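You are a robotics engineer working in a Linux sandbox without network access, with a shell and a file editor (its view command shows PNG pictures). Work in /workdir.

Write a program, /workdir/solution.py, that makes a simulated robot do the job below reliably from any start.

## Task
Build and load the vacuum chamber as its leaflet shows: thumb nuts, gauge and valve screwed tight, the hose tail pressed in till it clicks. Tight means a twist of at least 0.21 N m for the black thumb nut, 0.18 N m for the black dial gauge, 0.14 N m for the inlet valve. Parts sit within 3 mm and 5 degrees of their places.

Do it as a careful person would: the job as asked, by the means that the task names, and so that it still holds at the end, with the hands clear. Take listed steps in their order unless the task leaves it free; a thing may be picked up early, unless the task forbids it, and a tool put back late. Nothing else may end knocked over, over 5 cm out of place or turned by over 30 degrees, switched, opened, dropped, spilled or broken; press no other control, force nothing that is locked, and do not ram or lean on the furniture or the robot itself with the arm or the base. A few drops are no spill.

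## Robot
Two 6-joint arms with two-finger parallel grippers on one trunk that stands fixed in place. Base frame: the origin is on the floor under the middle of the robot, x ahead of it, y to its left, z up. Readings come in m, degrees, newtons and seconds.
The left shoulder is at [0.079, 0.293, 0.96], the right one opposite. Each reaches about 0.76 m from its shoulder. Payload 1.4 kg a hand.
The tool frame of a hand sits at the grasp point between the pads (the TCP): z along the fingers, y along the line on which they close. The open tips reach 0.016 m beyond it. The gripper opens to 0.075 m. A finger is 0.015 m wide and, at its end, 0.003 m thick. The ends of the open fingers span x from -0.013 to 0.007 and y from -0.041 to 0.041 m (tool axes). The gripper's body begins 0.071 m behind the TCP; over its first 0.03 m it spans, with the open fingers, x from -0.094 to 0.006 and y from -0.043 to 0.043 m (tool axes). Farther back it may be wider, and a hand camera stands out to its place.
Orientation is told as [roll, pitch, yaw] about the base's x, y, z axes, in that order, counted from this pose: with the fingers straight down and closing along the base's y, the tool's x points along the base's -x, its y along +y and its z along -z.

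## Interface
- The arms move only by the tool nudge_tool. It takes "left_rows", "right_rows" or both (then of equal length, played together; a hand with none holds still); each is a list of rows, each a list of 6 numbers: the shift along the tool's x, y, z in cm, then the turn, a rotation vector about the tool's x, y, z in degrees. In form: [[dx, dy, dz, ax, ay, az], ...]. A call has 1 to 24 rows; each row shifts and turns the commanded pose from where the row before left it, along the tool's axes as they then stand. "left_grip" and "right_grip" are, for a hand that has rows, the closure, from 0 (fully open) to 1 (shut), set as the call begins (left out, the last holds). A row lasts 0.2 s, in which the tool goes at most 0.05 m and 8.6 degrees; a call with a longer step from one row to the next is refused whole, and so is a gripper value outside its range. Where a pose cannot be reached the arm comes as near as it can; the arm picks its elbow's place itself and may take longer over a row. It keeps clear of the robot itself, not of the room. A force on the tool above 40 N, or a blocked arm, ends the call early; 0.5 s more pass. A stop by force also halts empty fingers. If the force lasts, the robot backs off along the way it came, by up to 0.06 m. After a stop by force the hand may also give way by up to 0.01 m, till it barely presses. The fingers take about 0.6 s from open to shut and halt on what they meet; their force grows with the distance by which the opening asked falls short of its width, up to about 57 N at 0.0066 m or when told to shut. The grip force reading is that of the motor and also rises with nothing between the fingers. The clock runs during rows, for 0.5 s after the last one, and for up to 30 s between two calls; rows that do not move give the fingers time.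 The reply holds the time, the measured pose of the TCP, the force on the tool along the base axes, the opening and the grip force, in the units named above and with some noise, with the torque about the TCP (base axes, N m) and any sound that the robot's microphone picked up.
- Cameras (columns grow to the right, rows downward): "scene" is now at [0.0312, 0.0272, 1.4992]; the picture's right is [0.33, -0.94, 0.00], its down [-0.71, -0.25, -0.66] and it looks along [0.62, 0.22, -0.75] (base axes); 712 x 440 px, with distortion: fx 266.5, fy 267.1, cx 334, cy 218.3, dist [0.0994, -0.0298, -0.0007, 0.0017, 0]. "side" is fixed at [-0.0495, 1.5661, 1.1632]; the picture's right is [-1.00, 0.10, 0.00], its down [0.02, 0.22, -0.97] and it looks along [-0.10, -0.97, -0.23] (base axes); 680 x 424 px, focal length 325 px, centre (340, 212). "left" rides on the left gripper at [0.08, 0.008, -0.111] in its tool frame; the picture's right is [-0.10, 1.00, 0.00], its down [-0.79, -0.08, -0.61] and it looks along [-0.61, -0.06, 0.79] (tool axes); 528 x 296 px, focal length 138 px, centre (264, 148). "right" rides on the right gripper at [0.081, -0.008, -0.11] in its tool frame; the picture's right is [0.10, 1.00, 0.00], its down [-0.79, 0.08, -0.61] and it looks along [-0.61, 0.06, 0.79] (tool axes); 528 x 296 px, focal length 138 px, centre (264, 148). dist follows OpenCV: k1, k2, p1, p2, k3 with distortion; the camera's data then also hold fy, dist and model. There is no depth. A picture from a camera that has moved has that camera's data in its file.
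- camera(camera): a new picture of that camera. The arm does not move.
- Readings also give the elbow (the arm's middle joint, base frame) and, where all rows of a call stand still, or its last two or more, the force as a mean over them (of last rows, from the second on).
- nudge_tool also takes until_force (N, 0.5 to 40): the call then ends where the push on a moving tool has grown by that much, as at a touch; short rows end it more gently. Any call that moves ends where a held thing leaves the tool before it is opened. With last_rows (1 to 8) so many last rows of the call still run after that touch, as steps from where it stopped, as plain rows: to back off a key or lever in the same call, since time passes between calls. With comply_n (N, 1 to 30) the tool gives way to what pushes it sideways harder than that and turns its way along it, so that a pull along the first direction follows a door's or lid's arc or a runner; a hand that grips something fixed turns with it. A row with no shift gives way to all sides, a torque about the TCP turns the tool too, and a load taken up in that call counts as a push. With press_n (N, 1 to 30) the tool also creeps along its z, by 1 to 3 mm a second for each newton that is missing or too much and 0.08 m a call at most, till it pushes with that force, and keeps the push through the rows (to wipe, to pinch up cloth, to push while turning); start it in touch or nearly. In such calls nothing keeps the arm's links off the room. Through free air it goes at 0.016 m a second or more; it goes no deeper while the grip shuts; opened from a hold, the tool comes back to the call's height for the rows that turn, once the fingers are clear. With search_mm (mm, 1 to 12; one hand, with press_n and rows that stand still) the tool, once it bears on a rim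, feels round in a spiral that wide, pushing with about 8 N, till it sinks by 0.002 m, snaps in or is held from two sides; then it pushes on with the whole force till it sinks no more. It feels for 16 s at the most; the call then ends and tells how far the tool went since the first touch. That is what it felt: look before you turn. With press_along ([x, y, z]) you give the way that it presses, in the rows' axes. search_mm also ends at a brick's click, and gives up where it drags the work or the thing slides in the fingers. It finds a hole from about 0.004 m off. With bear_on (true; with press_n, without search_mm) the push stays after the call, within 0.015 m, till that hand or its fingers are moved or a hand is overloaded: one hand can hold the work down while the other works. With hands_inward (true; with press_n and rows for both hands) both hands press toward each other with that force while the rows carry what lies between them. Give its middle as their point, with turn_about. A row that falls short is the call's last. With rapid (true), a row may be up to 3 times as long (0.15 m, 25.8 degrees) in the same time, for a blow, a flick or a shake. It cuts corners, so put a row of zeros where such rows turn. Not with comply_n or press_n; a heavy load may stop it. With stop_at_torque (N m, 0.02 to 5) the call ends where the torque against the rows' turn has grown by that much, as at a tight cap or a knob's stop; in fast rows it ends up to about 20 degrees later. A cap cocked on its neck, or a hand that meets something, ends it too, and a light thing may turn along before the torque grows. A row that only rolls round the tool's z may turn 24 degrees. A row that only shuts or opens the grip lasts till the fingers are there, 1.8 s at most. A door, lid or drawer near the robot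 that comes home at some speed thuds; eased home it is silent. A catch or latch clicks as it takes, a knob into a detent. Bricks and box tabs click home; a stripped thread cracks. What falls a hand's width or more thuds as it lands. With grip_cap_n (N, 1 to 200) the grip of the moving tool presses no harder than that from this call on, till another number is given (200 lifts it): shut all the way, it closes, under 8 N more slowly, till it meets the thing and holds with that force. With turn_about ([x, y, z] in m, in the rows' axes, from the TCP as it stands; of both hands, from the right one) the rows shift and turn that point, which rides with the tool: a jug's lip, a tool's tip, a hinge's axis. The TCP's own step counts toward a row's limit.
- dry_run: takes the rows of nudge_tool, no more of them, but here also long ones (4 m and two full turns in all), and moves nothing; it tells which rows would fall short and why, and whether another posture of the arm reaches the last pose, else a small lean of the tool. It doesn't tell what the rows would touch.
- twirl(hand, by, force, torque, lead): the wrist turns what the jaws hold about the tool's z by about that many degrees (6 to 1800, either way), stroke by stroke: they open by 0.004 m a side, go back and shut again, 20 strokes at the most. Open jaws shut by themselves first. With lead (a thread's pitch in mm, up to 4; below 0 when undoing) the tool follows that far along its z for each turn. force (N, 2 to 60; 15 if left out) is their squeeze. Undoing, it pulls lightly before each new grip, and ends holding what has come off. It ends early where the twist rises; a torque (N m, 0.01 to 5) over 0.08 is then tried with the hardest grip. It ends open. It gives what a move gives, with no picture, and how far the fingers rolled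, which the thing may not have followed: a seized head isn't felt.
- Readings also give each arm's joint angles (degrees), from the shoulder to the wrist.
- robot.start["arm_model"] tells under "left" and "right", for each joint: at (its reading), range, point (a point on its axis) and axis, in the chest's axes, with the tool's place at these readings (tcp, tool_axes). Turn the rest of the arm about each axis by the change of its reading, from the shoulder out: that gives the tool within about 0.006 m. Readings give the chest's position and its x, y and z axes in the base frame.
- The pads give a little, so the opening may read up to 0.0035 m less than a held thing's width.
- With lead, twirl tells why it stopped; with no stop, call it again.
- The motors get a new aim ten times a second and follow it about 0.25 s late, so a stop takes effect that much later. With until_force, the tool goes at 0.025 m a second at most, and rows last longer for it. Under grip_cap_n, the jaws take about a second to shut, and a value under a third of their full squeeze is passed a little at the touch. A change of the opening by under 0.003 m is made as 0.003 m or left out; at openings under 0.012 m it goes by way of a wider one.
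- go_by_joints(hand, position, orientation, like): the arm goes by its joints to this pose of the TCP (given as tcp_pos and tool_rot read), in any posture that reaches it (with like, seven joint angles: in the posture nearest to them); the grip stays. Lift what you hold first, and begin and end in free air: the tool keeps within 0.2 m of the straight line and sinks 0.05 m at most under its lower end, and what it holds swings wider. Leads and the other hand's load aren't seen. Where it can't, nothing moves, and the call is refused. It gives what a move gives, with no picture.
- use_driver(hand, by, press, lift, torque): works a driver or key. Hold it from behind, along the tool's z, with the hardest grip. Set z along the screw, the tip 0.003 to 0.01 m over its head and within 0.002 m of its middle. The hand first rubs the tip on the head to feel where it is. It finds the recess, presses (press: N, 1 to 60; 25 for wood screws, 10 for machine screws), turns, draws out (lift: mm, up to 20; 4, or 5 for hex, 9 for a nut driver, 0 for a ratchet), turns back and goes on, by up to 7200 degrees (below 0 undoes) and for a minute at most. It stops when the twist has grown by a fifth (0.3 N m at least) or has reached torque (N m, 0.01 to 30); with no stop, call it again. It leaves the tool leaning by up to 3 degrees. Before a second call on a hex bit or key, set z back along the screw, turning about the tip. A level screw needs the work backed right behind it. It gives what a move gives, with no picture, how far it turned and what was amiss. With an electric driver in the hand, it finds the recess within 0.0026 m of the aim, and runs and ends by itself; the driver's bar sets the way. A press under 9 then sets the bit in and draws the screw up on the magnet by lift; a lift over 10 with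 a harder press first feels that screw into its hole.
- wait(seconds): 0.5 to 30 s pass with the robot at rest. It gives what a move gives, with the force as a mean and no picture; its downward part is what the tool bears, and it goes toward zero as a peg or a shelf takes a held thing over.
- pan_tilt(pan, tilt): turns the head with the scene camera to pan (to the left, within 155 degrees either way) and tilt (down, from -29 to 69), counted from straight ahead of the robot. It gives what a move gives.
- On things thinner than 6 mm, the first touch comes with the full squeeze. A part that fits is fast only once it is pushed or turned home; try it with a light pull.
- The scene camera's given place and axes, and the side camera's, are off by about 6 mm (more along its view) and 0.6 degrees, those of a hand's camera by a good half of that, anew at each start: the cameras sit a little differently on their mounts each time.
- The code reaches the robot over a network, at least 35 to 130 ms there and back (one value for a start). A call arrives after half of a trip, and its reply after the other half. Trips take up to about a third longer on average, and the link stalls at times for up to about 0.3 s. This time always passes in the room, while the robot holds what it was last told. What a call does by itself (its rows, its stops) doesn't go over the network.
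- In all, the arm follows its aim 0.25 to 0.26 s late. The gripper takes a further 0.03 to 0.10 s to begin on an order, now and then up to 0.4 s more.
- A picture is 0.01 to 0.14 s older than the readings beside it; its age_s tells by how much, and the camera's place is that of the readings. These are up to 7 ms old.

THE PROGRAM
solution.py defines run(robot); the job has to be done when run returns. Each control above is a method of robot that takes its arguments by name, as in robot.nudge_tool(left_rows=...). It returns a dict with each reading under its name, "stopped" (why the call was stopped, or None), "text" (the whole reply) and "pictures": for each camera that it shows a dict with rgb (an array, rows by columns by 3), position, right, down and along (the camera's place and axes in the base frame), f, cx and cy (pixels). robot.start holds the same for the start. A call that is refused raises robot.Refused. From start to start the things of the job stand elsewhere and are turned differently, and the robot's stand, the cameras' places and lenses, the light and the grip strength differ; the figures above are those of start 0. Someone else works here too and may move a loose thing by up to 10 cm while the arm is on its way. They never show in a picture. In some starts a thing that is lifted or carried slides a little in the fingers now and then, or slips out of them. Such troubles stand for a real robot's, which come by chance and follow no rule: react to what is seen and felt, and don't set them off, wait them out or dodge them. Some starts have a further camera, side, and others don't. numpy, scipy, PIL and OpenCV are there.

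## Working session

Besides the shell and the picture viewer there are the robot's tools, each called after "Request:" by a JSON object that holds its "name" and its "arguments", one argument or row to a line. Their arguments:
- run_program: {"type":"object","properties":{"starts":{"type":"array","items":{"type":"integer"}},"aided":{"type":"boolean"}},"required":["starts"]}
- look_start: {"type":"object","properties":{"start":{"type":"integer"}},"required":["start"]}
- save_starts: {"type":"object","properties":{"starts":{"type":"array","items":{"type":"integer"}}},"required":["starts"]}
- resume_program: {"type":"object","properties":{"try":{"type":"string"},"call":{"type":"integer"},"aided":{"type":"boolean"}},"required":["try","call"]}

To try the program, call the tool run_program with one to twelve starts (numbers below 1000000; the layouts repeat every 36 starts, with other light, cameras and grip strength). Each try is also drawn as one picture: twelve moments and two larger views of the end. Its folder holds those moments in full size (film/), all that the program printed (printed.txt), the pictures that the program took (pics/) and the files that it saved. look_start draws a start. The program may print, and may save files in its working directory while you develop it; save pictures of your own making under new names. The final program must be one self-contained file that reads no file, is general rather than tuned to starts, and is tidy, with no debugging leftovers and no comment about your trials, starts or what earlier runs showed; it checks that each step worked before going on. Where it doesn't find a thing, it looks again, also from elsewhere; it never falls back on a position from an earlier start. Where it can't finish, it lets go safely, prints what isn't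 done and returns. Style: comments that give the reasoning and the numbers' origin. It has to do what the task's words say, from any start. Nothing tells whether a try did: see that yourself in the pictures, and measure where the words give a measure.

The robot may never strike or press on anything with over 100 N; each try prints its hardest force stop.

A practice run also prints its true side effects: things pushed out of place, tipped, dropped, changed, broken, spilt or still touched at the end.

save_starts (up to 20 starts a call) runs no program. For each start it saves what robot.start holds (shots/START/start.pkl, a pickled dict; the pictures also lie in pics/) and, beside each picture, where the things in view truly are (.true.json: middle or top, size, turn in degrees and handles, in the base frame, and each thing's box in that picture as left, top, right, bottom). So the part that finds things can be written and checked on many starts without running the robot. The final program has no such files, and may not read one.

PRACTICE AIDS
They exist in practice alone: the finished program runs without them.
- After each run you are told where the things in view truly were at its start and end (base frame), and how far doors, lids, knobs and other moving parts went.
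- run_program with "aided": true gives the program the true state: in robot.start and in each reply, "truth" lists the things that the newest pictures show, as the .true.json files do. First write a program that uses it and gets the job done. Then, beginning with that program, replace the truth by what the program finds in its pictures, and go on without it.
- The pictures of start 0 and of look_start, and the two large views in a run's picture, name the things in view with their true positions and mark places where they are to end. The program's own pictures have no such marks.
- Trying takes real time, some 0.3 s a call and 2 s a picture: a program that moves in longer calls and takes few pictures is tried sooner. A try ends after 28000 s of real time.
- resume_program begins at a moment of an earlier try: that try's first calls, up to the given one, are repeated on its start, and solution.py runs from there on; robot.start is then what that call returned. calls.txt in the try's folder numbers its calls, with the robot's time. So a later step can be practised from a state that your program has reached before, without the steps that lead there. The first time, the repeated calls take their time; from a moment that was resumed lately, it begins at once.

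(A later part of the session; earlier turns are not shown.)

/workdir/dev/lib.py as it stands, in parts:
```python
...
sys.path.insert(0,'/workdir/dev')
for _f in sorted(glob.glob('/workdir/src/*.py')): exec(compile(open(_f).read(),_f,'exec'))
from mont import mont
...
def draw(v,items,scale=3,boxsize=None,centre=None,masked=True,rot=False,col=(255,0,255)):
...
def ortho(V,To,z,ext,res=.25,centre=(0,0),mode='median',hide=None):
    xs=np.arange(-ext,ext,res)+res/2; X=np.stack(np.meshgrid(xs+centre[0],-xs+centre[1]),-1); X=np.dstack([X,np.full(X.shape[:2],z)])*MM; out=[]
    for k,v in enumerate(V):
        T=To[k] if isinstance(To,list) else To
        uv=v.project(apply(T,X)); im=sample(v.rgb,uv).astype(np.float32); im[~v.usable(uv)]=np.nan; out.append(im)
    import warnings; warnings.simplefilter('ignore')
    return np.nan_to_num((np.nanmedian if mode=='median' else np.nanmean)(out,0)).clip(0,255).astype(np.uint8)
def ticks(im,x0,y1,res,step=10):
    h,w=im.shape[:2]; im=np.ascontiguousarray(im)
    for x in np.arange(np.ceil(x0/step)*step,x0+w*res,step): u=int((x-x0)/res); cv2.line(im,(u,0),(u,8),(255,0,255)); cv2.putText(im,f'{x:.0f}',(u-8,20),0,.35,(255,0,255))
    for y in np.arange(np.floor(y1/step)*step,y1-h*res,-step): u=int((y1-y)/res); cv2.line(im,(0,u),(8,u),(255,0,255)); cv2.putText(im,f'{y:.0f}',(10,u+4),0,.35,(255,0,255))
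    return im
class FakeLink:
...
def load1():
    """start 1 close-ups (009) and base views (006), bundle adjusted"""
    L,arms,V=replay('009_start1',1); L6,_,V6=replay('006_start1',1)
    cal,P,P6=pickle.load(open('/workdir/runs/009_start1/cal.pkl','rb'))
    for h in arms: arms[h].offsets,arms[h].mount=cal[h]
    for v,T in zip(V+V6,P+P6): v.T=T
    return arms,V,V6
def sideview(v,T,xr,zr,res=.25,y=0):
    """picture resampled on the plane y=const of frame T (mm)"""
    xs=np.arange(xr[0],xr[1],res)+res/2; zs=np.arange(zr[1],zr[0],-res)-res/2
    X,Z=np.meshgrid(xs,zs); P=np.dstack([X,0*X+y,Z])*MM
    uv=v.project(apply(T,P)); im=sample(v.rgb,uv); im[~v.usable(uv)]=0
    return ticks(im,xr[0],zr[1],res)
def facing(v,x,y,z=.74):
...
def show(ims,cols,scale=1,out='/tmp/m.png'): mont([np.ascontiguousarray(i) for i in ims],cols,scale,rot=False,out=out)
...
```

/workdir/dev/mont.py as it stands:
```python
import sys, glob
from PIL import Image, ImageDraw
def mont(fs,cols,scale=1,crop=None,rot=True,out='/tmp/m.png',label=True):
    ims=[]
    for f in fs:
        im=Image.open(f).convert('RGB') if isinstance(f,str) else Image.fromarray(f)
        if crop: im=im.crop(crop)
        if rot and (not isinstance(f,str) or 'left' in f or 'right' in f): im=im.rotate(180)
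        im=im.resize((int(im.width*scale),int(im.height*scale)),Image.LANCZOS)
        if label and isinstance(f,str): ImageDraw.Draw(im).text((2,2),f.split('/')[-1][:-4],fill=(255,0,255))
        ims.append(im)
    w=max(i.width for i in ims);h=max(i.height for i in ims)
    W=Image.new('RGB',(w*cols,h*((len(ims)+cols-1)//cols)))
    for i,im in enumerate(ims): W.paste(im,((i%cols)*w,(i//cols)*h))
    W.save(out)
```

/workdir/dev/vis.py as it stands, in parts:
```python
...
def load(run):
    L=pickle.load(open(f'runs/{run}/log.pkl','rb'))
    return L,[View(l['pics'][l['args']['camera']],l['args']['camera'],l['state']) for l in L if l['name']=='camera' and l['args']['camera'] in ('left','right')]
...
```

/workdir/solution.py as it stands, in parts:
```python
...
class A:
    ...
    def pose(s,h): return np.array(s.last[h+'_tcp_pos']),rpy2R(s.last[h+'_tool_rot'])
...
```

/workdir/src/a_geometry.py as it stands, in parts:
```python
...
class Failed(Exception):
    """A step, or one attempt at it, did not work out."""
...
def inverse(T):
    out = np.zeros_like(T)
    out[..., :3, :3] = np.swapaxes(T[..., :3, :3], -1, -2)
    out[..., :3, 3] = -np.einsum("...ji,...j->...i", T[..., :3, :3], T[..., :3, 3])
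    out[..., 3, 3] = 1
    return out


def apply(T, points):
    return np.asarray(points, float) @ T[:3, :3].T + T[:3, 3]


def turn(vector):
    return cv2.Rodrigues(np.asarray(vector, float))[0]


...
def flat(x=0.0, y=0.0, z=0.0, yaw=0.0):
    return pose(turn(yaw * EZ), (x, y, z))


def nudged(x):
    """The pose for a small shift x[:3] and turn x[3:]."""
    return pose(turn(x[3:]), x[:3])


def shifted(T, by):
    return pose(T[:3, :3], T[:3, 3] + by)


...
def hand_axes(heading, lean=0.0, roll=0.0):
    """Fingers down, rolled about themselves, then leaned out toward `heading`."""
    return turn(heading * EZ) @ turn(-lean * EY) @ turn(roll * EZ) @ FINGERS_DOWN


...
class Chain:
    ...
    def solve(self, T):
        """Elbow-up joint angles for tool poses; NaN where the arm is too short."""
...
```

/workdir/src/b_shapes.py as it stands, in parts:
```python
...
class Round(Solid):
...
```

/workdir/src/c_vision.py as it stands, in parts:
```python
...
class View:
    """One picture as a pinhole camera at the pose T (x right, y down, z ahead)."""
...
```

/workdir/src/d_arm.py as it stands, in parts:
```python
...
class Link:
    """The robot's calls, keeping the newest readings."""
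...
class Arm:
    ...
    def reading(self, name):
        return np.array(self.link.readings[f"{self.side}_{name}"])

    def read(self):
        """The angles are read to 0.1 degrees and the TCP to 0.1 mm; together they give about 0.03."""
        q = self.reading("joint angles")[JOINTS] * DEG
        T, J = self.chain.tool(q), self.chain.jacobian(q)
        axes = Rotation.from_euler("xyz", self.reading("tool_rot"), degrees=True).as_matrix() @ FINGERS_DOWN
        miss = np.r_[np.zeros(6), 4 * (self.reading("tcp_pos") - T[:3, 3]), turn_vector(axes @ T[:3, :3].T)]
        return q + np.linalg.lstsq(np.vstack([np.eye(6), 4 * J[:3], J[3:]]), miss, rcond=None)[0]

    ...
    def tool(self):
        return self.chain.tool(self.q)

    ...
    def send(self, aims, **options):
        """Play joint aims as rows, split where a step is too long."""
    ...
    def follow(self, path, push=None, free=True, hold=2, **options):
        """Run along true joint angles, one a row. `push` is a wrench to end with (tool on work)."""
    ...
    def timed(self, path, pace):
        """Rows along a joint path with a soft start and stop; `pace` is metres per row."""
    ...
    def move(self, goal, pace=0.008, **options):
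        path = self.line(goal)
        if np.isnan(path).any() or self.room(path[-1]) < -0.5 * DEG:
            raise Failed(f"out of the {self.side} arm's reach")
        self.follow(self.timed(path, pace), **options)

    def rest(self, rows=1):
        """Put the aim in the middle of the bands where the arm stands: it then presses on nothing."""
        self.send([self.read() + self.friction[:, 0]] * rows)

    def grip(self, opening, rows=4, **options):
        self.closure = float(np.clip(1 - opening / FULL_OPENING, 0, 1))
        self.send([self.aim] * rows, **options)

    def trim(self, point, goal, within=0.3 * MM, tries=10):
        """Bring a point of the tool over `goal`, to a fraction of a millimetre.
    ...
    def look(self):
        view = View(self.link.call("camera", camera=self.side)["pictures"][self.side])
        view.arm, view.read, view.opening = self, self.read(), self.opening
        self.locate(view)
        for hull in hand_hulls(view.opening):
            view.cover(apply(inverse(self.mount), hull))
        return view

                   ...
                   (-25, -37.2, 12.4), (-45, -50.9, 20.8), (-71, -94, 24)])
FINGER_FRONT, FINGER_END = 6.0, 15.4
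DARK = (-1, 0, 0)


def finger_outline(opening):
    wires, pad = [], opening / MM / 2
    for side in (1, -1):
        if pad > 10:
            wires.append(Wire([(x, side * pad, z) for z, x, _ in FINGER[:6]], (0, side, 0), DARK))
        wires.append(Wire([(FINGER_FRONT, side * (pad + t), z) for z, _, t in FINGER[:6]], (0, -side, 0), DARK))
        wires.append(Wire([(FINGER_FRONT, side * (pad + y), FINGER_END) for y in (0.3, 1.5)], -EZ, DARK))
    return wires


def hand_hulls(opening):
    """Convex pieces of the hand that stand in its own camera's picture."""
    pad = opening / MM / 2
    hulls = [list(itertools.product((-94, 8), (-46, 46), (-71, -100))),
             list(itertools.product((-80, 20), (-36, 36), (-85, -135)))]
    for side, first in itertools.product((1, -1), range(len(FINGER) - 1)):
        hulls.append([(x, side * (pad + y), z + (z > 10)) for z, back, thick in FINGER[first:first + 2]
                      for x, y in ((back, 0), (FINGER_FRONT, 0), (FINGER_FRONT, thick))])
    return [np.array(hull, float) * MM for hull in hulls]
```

```bash
cd /workdir; python - <<'E'
s=open('src/d_arm.py').read()
s=s.replace("wires, pad = [], opening / MM / 2\n","wires, pad = [], opening / MM / 2 + PAD_THICKNESS\n")
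s=s.replace("FINGER_FRONT, FINGER_END = 6.0, 15.4\n","FINGER_FRONT, FINGER_END = 6.0, 15.4\nPAD_THICKNESS = 0.9  # the fingers look that much farther out than the opening reads\n")
s=s.replace('''    pad = opening / MM / 2
    hulls''','''    pad = opening / MM / 2 + PAD_THICKNESS
    hulls''')
open('src/d_arm.py','w').write(s)
E
cat > build.py <<'E'
"""python build.py [final | dev] [extra.py] [--state file.pkl]"""
import sys, glob, re, base64, zlib
args=sys.argv[1:]; final='final' in args
text=''.join(open(f).read() for f in sorted(glob.glob('/workdir/src/*.py')))
if final:
    text=''.join(l for l in text.splitlines(True) if not l.rstrip().endswith('#dev'))
else:
    text+='\n'+open('/workdir/dev/tail.py').read()
    if '--state' in args:
        text+='\nSTATE=%r\n'%base64.b64encode(zlib.compress(open(args[args.index('--state')+1],'rb').read()))
    for a in args:
        if a.endswith('.py'): text+='\n'+open(a).read()
compile(text,'solution.py','exec'); open('/workdir/solution.py','w').write(text); print(len(text.splitlines()),'lines')
E
cat > dev/tail.py <<'E'
import pickle, time, traceback, base64, zlib, io
np.set_printoptions(precision=2,suppress=True,linewidth=200)
LOG=[]; NOTES=[]; STATE=None; CALLS=[0]; T0=time.time()
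def _slim(r):
    r={k:v for k,v in r.items() if k not in('arm_model',) and not (k=='text' and len(LOG)==0)}
    if r.get('pictures'): r['pictures']={c:{k:v for k,v in p.items() if k!='rgb'} for c,p in r['pictures'].items()}
    return r
def _call(self,name,**arguments):
    if not LOG: LOG.append(dict(name='start',n=CALLS[0],args={},reply=_slim(self.robot.start)))
    try: reply=getattr(self.robot,name)(**arguments)
    except self.robot.Refused as refusal:
        CALLS[0]+=1; note('REFUSED',name,str(refusal)[:200]); raise Failed(f"{name} was refused: {refusal}") from None
    CALLS[0]+=1; LOG.append(dict(name=name,n=CALLS[0],args=arguments,reply=_slim(reply),wall=time.time()-T0))
    extra=[l for l in reply.get('text','').split('\n') if l and not l.startswith(('clock','left_','right_','chest','head'))]
    if extra and name!='camera': note('   ~',' | '.join(extra)[:400])
    self.readings.update(reply); return reply
Link.call=_call
def note(*a):
    NOTES.append(f'{CALLS[0]:4d} '+' '.join(f'{x:.2f}' if isinstance(x,float) else str(x) for x in a))
    with open('notes.txt','a') as f: f.write(NOTES[-1]+'\n')
def save_log(): pickle.dump(LOG,open('log.pkl','wb'))
def guarded(f):
    def run(robot):
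        try: f(robot)
        except Exception: note(traceback.format_exc()); print(traceback.format_exc()[-700:])
        finally: note('wall',time.time()-T0,'cpu',time.process_time()); save_log()
    return run
E
python - <<'E'
import pickle,numpy as np
cal=pickle.load(open('/workdir/runs/009_start1/cal.pkl','rb'))[0]
exec(open('/workdir/dev/lib.py').read())
open('/workdir/dev/t1.py','w').write('CAL=%r\n'%{h:(o.tolist(),m.tolist()) for h,(o,m) in cal.items()}+'''
def _t(robot):
    link=Link(robot); A={h:Arm(link,h) for h in ('left','right')}; l,r=A['left'],A['right']
    for h in A: A[h].offsets,A[h].mount=map(np.array,CAL[h])
    def jmove(a,T,pace=.03):
        q=a.chain.solve(T); a.follow(a.timed(np.linspace(a.q,q,20),pace)); note(a.side,'miss mm',(a.tool[:3,3]-T[:3,3])*1000,'deg',(a.q-q)/DEG)
    def rpy(*x): return Rotation.from_euler('xyz',x,degrees=True).as_matrix()@FINGERS_DOWN
    jmove(r,pose(rpy(0,-40,40),(.22,-.3,1.05)))
    for y in (0,-85,60):
        jmove(l,pose(rpy(0,-10,y),(.27,.10,1.0)))
        if y==0: R=rpy(0,-75,90); jmove(r,pose(R,np.array((.27,-.12,1.0))-R@[.081,0,-.11]))
        r.look()
    jmove(r,pose(rpy(0,-30,30),(.3,-.15,1.0)))
    B=pose(turn(np.array([-1.045,.73,-90.404])*DEG),(.42,.14178,.7335))
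    rod=apply(B,(-.0567,-.0476,.06)); R=hand_axes(-20*DEG,30*DEG); G=pose(R,rod)
    jmove(l,pose(R,(.25,.25,.98)))
    l.grip(.04); pre=shifted(G,-.07*turn(-20*DEG*EZ)@EX)
    jmove(l,shifted(pre,.12*EZ)); l.move(pre,.015); l.look(); l.move(G); note('at rod',(l.tool[:3,3]-rod)*1000); l.look()
    l.grip(0); note('opening',l.opening*1000,l.reading('finger_force')); r.look()
    for k in range(3):
        G=shifted(G,np.array([-.02,0,0])); l.move(G,.005,free=False); note('pull',(l.tool[:3,3]-G[:3,3])*1000,l.reading('contact_force'),(l.aim-l.read())/DEG)
    r.look(); l.look()
    l.rest(2)
    for k in range(3):
        G=shifted(G,np.array([0,0,.015])); l.move(G,.005,free=False); note('lift',(l.tool[:3,3]-G[:3,3])*1000,l.reading('contact_force'),(l.aim-l.read())/DEG)
    r.look(); G=shifted(G,np.array([0,0,-.045])); l.move(G,.005); l.grip(.04); l.move(shifted(G,-.06*turn(-20*DEG*EZ)@EX))
    # stiffness: closed fingers on the table
    P=pose(hand_axes(-20*DEG,15*DEG),(.27,.245,.775)); l.grip(0); l.move(P)
    for k in range(8):
        a=l.aim.copy(); a[1]+=1.5*DEG; l.send([a]*4); note('J2',(l.aim-l.read())/DEG,l.tool[:3,3]*1000,link.readings.get('left_mean force'),l.reading('moment'))
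    for j in (0,2,3,4,5):
        a=l.aim.copy(); b=a.copy(); b[j]+=3*DEG*(1 if j!=2 else -1); l.send([b]*4); note('J',j+1,(l.aim-l.read())/DEG,l.tool[:3,3]*1000,link.readings.get('left_mean force'),l.reading('moment')); l.send([a]*2)
    l.rest(); l.move(shifted(P,.03*EZ))
    for d in ((2,0),(0,2),(-1,-1),(.6,-.6),(-3,1)):
        goal=l.tool[:3,3]+np.r_[d,0]*MM; n=CALLS[0]; ok=l.trim(np.zeros(3),goal); note('trim',d,ok,CALLS[0]-n,(l.tool[:3,3]-goal)*1000)
    for k in range(4):
        q=l.q; q2=q.copy(); q2[1]+=(1.2 if k%2==0 else -1.2)*DEG; l.rest(); l.follow(np.linspace(q,q2,5)[1:]); note('J2 only',(l.q-q2)/DEG)
    note(l.friction.T/DEG)
run=guarded(_t)
''')
E
python build.py dev/t1.py
```

```text
937 lines
```

Request:
{"name": "run_program", "arguments": {
  "starts": [1]
}}

```text
start 1: the program ran to its end; ended at 41 s after 16 calls; force stops 1, the hardest at 40 N; side effects: vc base is still touched; picture: runs/010_start1/film.png
truly, at the start (base frame, m): chamber base middle [0.426, 0.148, 0.82], turned -89.0 degrees; flat black gasket middle [0.334, 0.484, 0.754], turned -85.0 degrees; red rim gasket middle [0.6, 0.456, 0.745], turned 88.0 degrees; clear chamber tube middle [0.5, 0.309, 0.795], turned -91.0 degrees; white blank cradle middle [0.575, 0.138, 0.75], turned 177.0 degrees; steel sinker weight middle [0.275, 0.343, 0.752], turned 21.0 degrees; chamber lid middle [0.511, -0.138, 0.76], turned -91.0 degrees; maple pen blank middle [0.374, -0.221, 0.785], turned -95.0 degrees; maple pen blank middle [0.37, -0.266, 0.785], turned -95.0 degrees; maple pen blank middle [0.366, -0.311, 0.785], turned -95.0 degrees; wide steel washer middle [0.322, -0.066, 0.767], turned -95.0 degrees; wide steel washer middle [0.317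, -0.122, 0.767], turned -95.0 degrees; wide steel washer middle [0.312, -0.178, 0.767], turned -95.0 degrees; blue sealing ring middle [0.307, -0.233, 0.767], turned -95.0 degrees; blue sealing ring middle [0.302, -0.289, 0.767], turned -95.0 degrees; black thumb nut middle [0.551, -0.003, 0.747], turned -97.0 degrees
truly, at the end (base frame, m): chamber base middle [0.431, 0.145, 0.82], turned -93.0 degrees; flat black gasket middle [0.334, 0.484, 0.754], turned -85.0 degrees; red rim gasket middle [0.6, 0.456, 0.745], turned 88.0 degrees; clear chamber tube middle [0.5, 0.309, 0.795], turned -91.0 degrees; white blank cradle middle [0.575, 0.138, 0.75], turned 177.0 degrees; steel sinker weight middle [0.275, 0.343, 0.752], turned 21.0 degrees; chamber lid middle [0.511, -0.138, 0.76], turned -91.0 degrees; maple pen blank middle [0.374, -0.221, 0.785], turned -95.0 degrees; maple pen blank middle [0.37, -0.266, 0.785], turned -95.0 degrees; maple pen blank middle [0.366, -0.311, 0.785], turned -95.0 degrees; wide steel washer middle [0.322, -0.066, 0.767], turned -95.0 degrees; wide steel washer middle [0.317, -0.122, 0.767], turned -95.0 degrees; wide steel washer middle [0.312, -0.178, 0.767], turned -95.0 degrees; blue sealing ring middle [0.307, -0.233, 0.767], turned -95.0 degrees; blue sealing ring middle [0.302, -0.289, 0.767], turned -95.0 degrees; black thumb nut middle [0.551, -0.003, 0.747], turned -97.0 degrees
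(); l.move(G); note('at rod',(l.tool[:3,3]-rod)*1000); l.look()
                                                              ~~~~~~^^^
  File "solution.py", line 671, in move
    self.follow(self.timed(path, pace), **options)
    ~~~~~~~~~~~^^^^^^^^^^^^^^^^^^^^^^^^^^^^^^^^^^^
  File "solution.py", line 634, in follow
    self.send(aims, **options)
    ~~~~~~~~~^^^^^^^^^^^^^^^^^
  File "solution.py", line 605, in send
    raise Failed(f"the {self.side} arm was stopped: {reply['stopped']}")
<run_path>.Failed: the left arm was stopped: stopped in row 9 (left hand): the force on the tool passed its limit at 40 N (the readings are from after the stop); the commanded pose is now the measured one
```

```bash
cd /workdir; head -12 runs/010_start1/notes.txt | cut -c1-200; python - <<'E'
import sys,glob; sys.path.insert(0,'dev')
from mont import mont
fs=sorted(glob.glob('runs/010_start1/pics/*.png'))[4:]
print(fs); import os; print(os.listdir('runs/010_start1/film'))
mont(fs,2,1.4)
E
```

```text
   1    ~ right joints allow a turn about the tool's z of: [150.0, -60.0]
   1 right miss mm [-0.25  1.54  0.77] deg [ 0.1  -0.17 -0.01  0.07 -0.37  0.13]
   2    ~ left joints allow a turn about the tool's z of: [170.0, -70.0]
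   2 left miss mm [-1.43  1.75 -2.95] deg [-0.17 -0.01  0.7  -0.13 -0.21 -0.17]
   3    ~ right joints allow a turn about the tool's z of: [140.0, -100.0]
   3 right miss mm [ 1.6  -0.87 -2.9 ] deg [-0.26  0.48 -0.2   0.56 -0.   -0.1 ]
   5    ~ left joints allow a turn about the tool's z of: [80.0, -160.0]
   5 left miss mm [13.32 -4.46  3.24] deg [-0.55  0.09 -0.72 -2.44  1.41  1.12]
   7    ~ left joints allow a turn about the tool's z of: [70.0, -20.0]
   8    ~ left joints allow a turn about the tool's z of: [80.0, -10.0]
   8 left miss mm [-2.46 -2.81  1.03] deg [ 0.66 -0.06 -0.16  0.14 -0.15  0.28]
  10    ~ right joints allow a turn about the tool's z of: [120.0, -120.0]
['runs/010_start1/pics/005_right.png', 'runs/010_start1/pics/008_right.png', 'runs/010_start1/pics/012_right.png', 'runs/010_start1/pics/021_left.png']
['04_20s.png', '06_26s.png', '11_41s.png', '02_6s.png', '01_6s.png', '03_15s.png', '05_20s.png', '00_0s.png', '08_33s.png', '07_26s.png', '10_38s.png', '09_38s.png']
```

View /tmp/m.png

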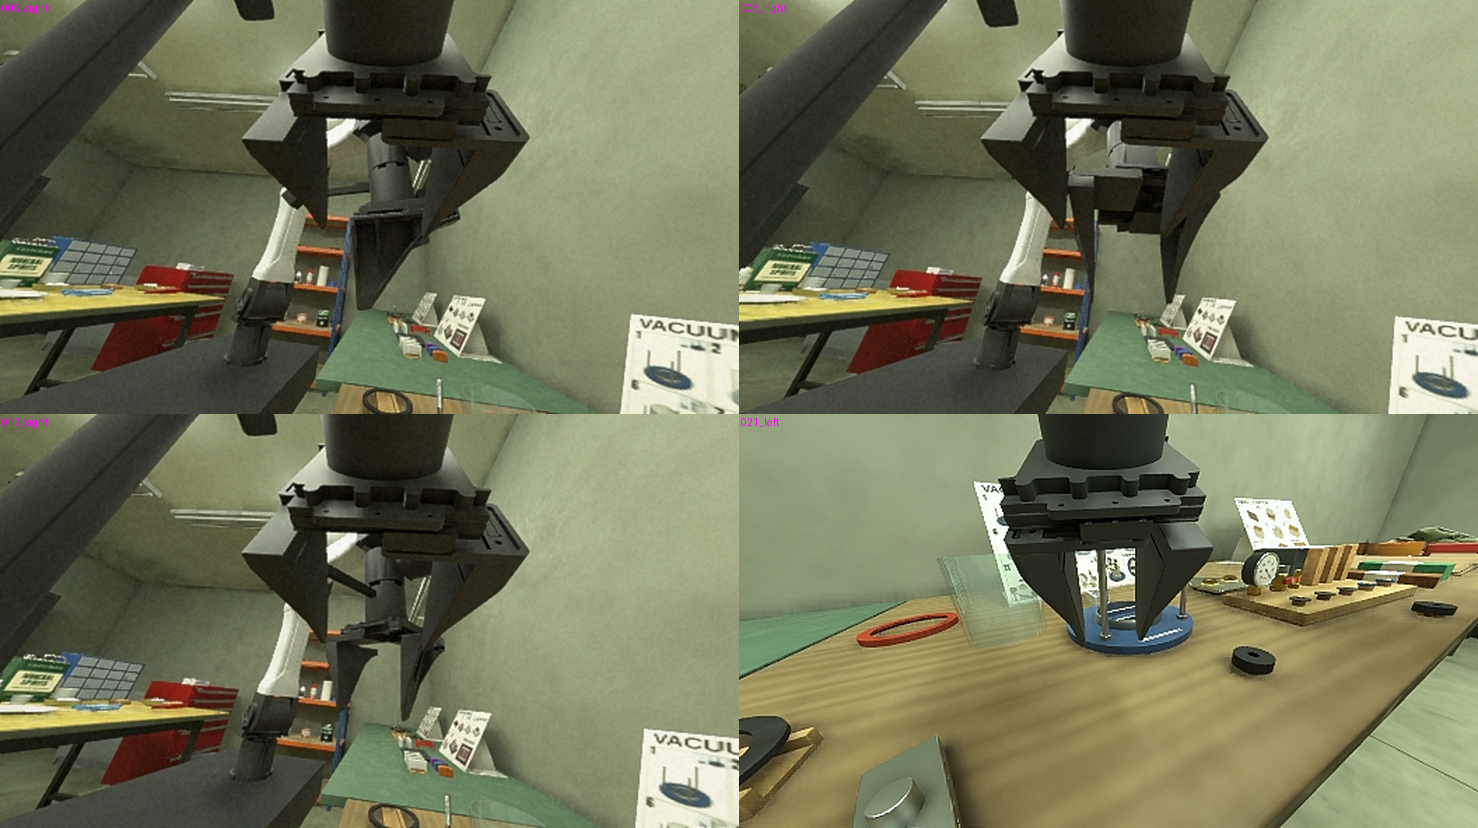

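```bash
cd /workdir; cat >> dev/lib.py <<'E'
from PIL import Image
def load_log(run):
    d=glob.glob(f'/workdir/runs/{int(run):03d}_*')[0] if str(run).isdigit() else f'/workdir/runs/{run}'
    L=pickle.load(open(d+'/log.pkl','rb')); state={}
    fs={c:sorted(glob.glob(d+f'/pics/*_{c}.png'),key=lambda f:int(os.path.basename(f).split('_')[0])) for c in ('left','right','scene','side')}
    for l in L:
        state={**state,**l['reply']}; l['state']=state
        for c,p in (l['reply'].get('pictures') or {}).items():
            if fs[c]: p['file']=fs[c].pop(0)
    return L
def with_rgb(pics): return {c:{**p,'rgb':np.array(Image.open(p['file']).convert('RGB'))} for c,p in pics.items() if 'file' in p}
def log_views(L,cal=None):
    link=FakeLink({**L[0]['reply'],'pictures':with_rgb(L[0]['reply']['pictures'])}); arms={h:Arm(link,h) for h in ('left','right')}; V=[]
    if cal:
        for h in arms: arms[h].offsets,arms[h].mount=cal[h]
    for l in L:
        if l['name']=='camera':
            c=l['args']['camera']; link.readings.update(l['state']); link.pic=with_rgb(l['reply']['pictures'])
            V.append(arms[c].look() if c in arms else View(link.pic[c])); V[-1].n=l['n']; V[-1].state=l['state']
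    return arms,V
E
cat > /tmp/b.py <<'E'
exec(open('/workdir/dev/lib.py').read())
cal=pickle.load(open('/workdir/runs/009_start1/cal.pkl','rb'))[0]
arms,V=log_views(load_log(10),cal); ims=[]
for k,v in enumerate(V[:2]):
    v.free[:]=1; arms['left'].link.readings.update(v.state); T=arms['left'].tool
    print(apply(inverse(T),v.T[:3,3])*1000); F=T@pose(turn(np.pi*EX))
    ims.append(sideview(v,F,(-120,50),(-30,110),.25,y=42) if k==0 else sideview(v,F@flat(yaw=np.pi/2),(-90,90),(-30,110),.25,y=0))
show([np.clip(i*1.0,0,255).astype(np.uint8) for i in ims],2)
E
python /tmp/b.py
```

```text
[  -6.64  -222.777   -4.38 ]
[-206.612  -37.24    41.942]
```

View /tmp/m.png

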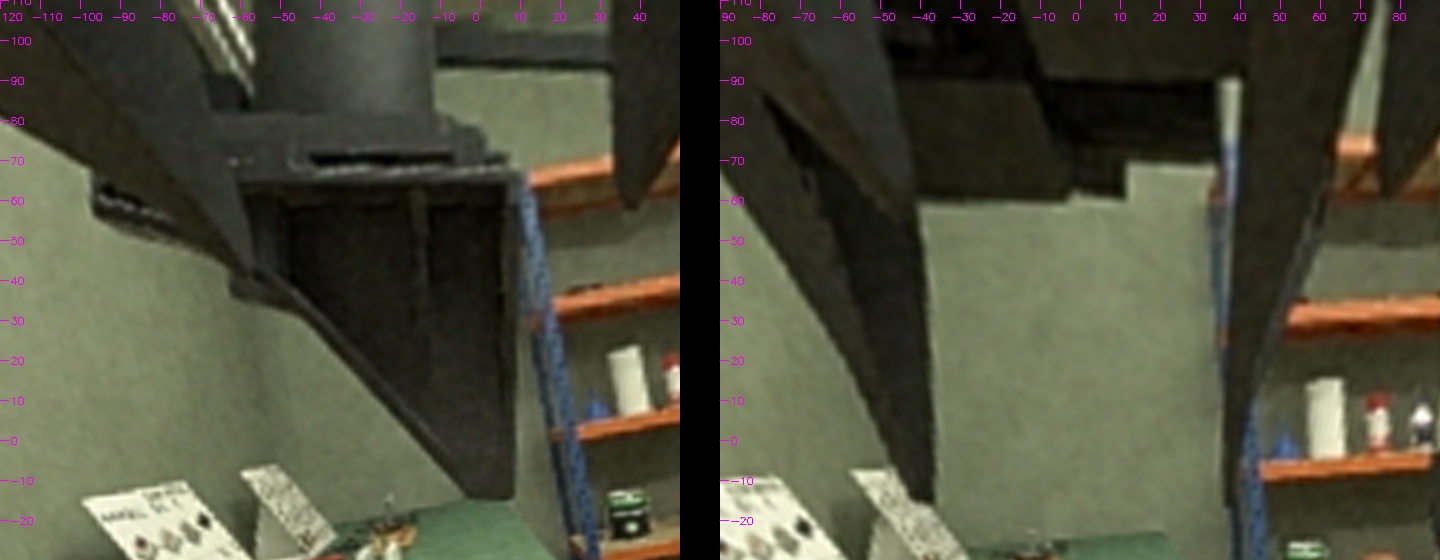

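```bash
cd /workdir; cat > /tmp/b.py <<'E'
exec(open('/workdir/dev/lib.py').read())
L=load_log(10); ch={h:Chain(h) for h in('left','right')}
aim={h:ch[h].tool(np.array(L[0]['state'][h+'_joint angles'])[JOINTS]*DEG) for h in ch}
for a,l in zip(L,L[1:]):
    if l['name']!='nudge_tool': continue
    h='left' if 'left_rows' in l['args'] else 'right'; rows=l['args'][h+'_rows']
    for r in rows: aim[h]=aim[h]@nudged(np.r_[np.array(r[:3])/100,np.array(r[3:])*DEG])
    q0,q1=(np.array(x['state'][h+'_joint angles'])[JOINTS] for x in (a,l))
    print(l['n'],h,len(rows),round(l['state']['clock']-a['state']['clock'],1),'moved',np.round(q1-q0,0),'aim-read',np.round(ch[h].solve(aim[h])/DEG-q1,2))
E
python /tmp/b.py; grep miss runs/010_start1/notes.txt | tail -4
```

```text
1 right 17 4.0 moved [-54. -53.  24.   6. -35. -89.] aim-read [-0.14  0.11  0.01 -0.01  0.37 -0.08]
2 left 8 2.1 moved [ 10. -11.   4.   0.   7.  13.] aim-read [ 0.23 -0.04 -0.7   0.16  0.17  0.18]
3 right 18 4.2 moved [ 61.  22.  14. -82. -15.  39.] aim-read [ 0.19 -0.36  0.23 -0.6   0.28  0.05]
5 left 20 4.6 moved [  3.   0.  -1.  -3. -11. -79.] aim-read [ 0.69 -0.12  0.15  2.62 -1.28 -1.  ]
7 left 24 5.4 moved [ -3.  -1.   1.  11.  13. 126.] aim-read [-0.38 -1.16  0.5   1.32  1.18  2.  ]
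8 left 7 2.0 moved [-0.  0.  0.  1.  1. 13.] aim-read [-0.25  0.04 -0.42 -0.01 -0.43 -0.67]
10 right 18 4.2 moved [ -5.  -1. -14.  50.  52.  21.] aim-read [-0.24  0.37 -0.6  -0.02 -0.15 -0.14]
11 left 20 4.6 moved [ -28.  -40.   36.  -28.  -14. -108.] aim-read [-0.07  0.32  0.11 -0.18  0.16  0.34]
12 left 4 1.7 moved [0. 0. 0. 0. 0. 0.] aim-read [-0.07  0.32  0.11 -0.18  0.16  0.34]
13 left 9 2.4 moved [  3.  18.   6. -24.   3.   4.] aim-read [-0.26 -0.72  0.41 -0.24 -0.49 -0.34]
14 left 13 3.1 moved [ -0.  18.  19. -38.  -1.  -1.] aim-read [-0.03  0.24 -0.55 -0.02  0.3   0.18]
16 left 15 2.6 moved [ 0.  6. -9.  4.  1.  1.] aim-read [ 0.49  7.3  -8.13 -1.38 -0.49  0.18]
   8 left miss mm [-2.46 -2.81  1.03] deg [ 0.66 -0.06 -0.16  0.14 -0.15  0.28]
  10 right miss mm [-1.66 -0.88 -1.53] deg [ 0.28 -0.47  0.7  -0.26  0.45  0.11]
  11 left miss mm [ 0.28 -3.25  4.57] deg [ 0.51 -0.34 -0.66  0.26 -0.69 -0.89]
  13 left miss mm [ 0.74 -1.52 -1.17] deg [ 0.41  0.92 -0.53  0.2   0.27  0.21]
```

```bash
cd /workdir; cat > /tmp/b.py <<'E'
exec(open('/workdir/dev/lib.py').read())
st=pickle.load(open('shots/1/start.pkl','rb')); v=View(st['pictures']['side'])
ims=[sideview(v,flat(),(-250,450),(600,1250),1.4,y=370)]
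arms,V,V6=load1()
v=V[10]; v.free[:]=1
ims.append(ticks(ortho([v],flat(),892,300,1.3,centre=(150,-100)),-150,200,1.3,50))
show(ims,2)
E
sed -i 's/def sideview(v,T,xr,zr,res=.25,y=0):/def sideview(v,T,xr,zr,res=.25,y=0,step=None):/; s/return ticks(im,xr\[0\],zr\[1\],res)/return ticks(im,xr[0],zr[1],res,step or (10 if res<.6 else 50))/' dev/lib.py; python /tmp/b.py
```

```text
(no output)
```

View /tmp/m.png

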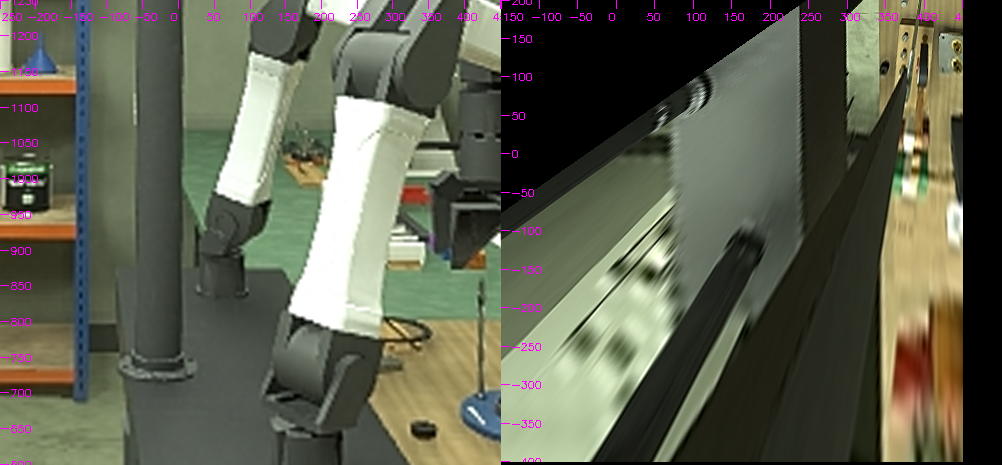

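```bash
cd /workdir; cat > /tmp/b.py <<'E'
exec(open('/workdir/dev/lib.py').read())
arms,V,V6=load1()
cal=pickle.load(open('/workdir/runs/009_start1/cal.pkl','rb'))[0]
_,W=log_views(load_log(10),cal)
m=[box((-80,140),(-400,400),(830,890)),Round(28,(890,1450),at=(-30,0))]
show([draw(v,[(m,flat())],1.5,None,masked=False,rot=True) for v in (V[10],V[34],W[0],V[9])],2,.9)
E
python /tmp/b.py
```

```text
(no output)
```

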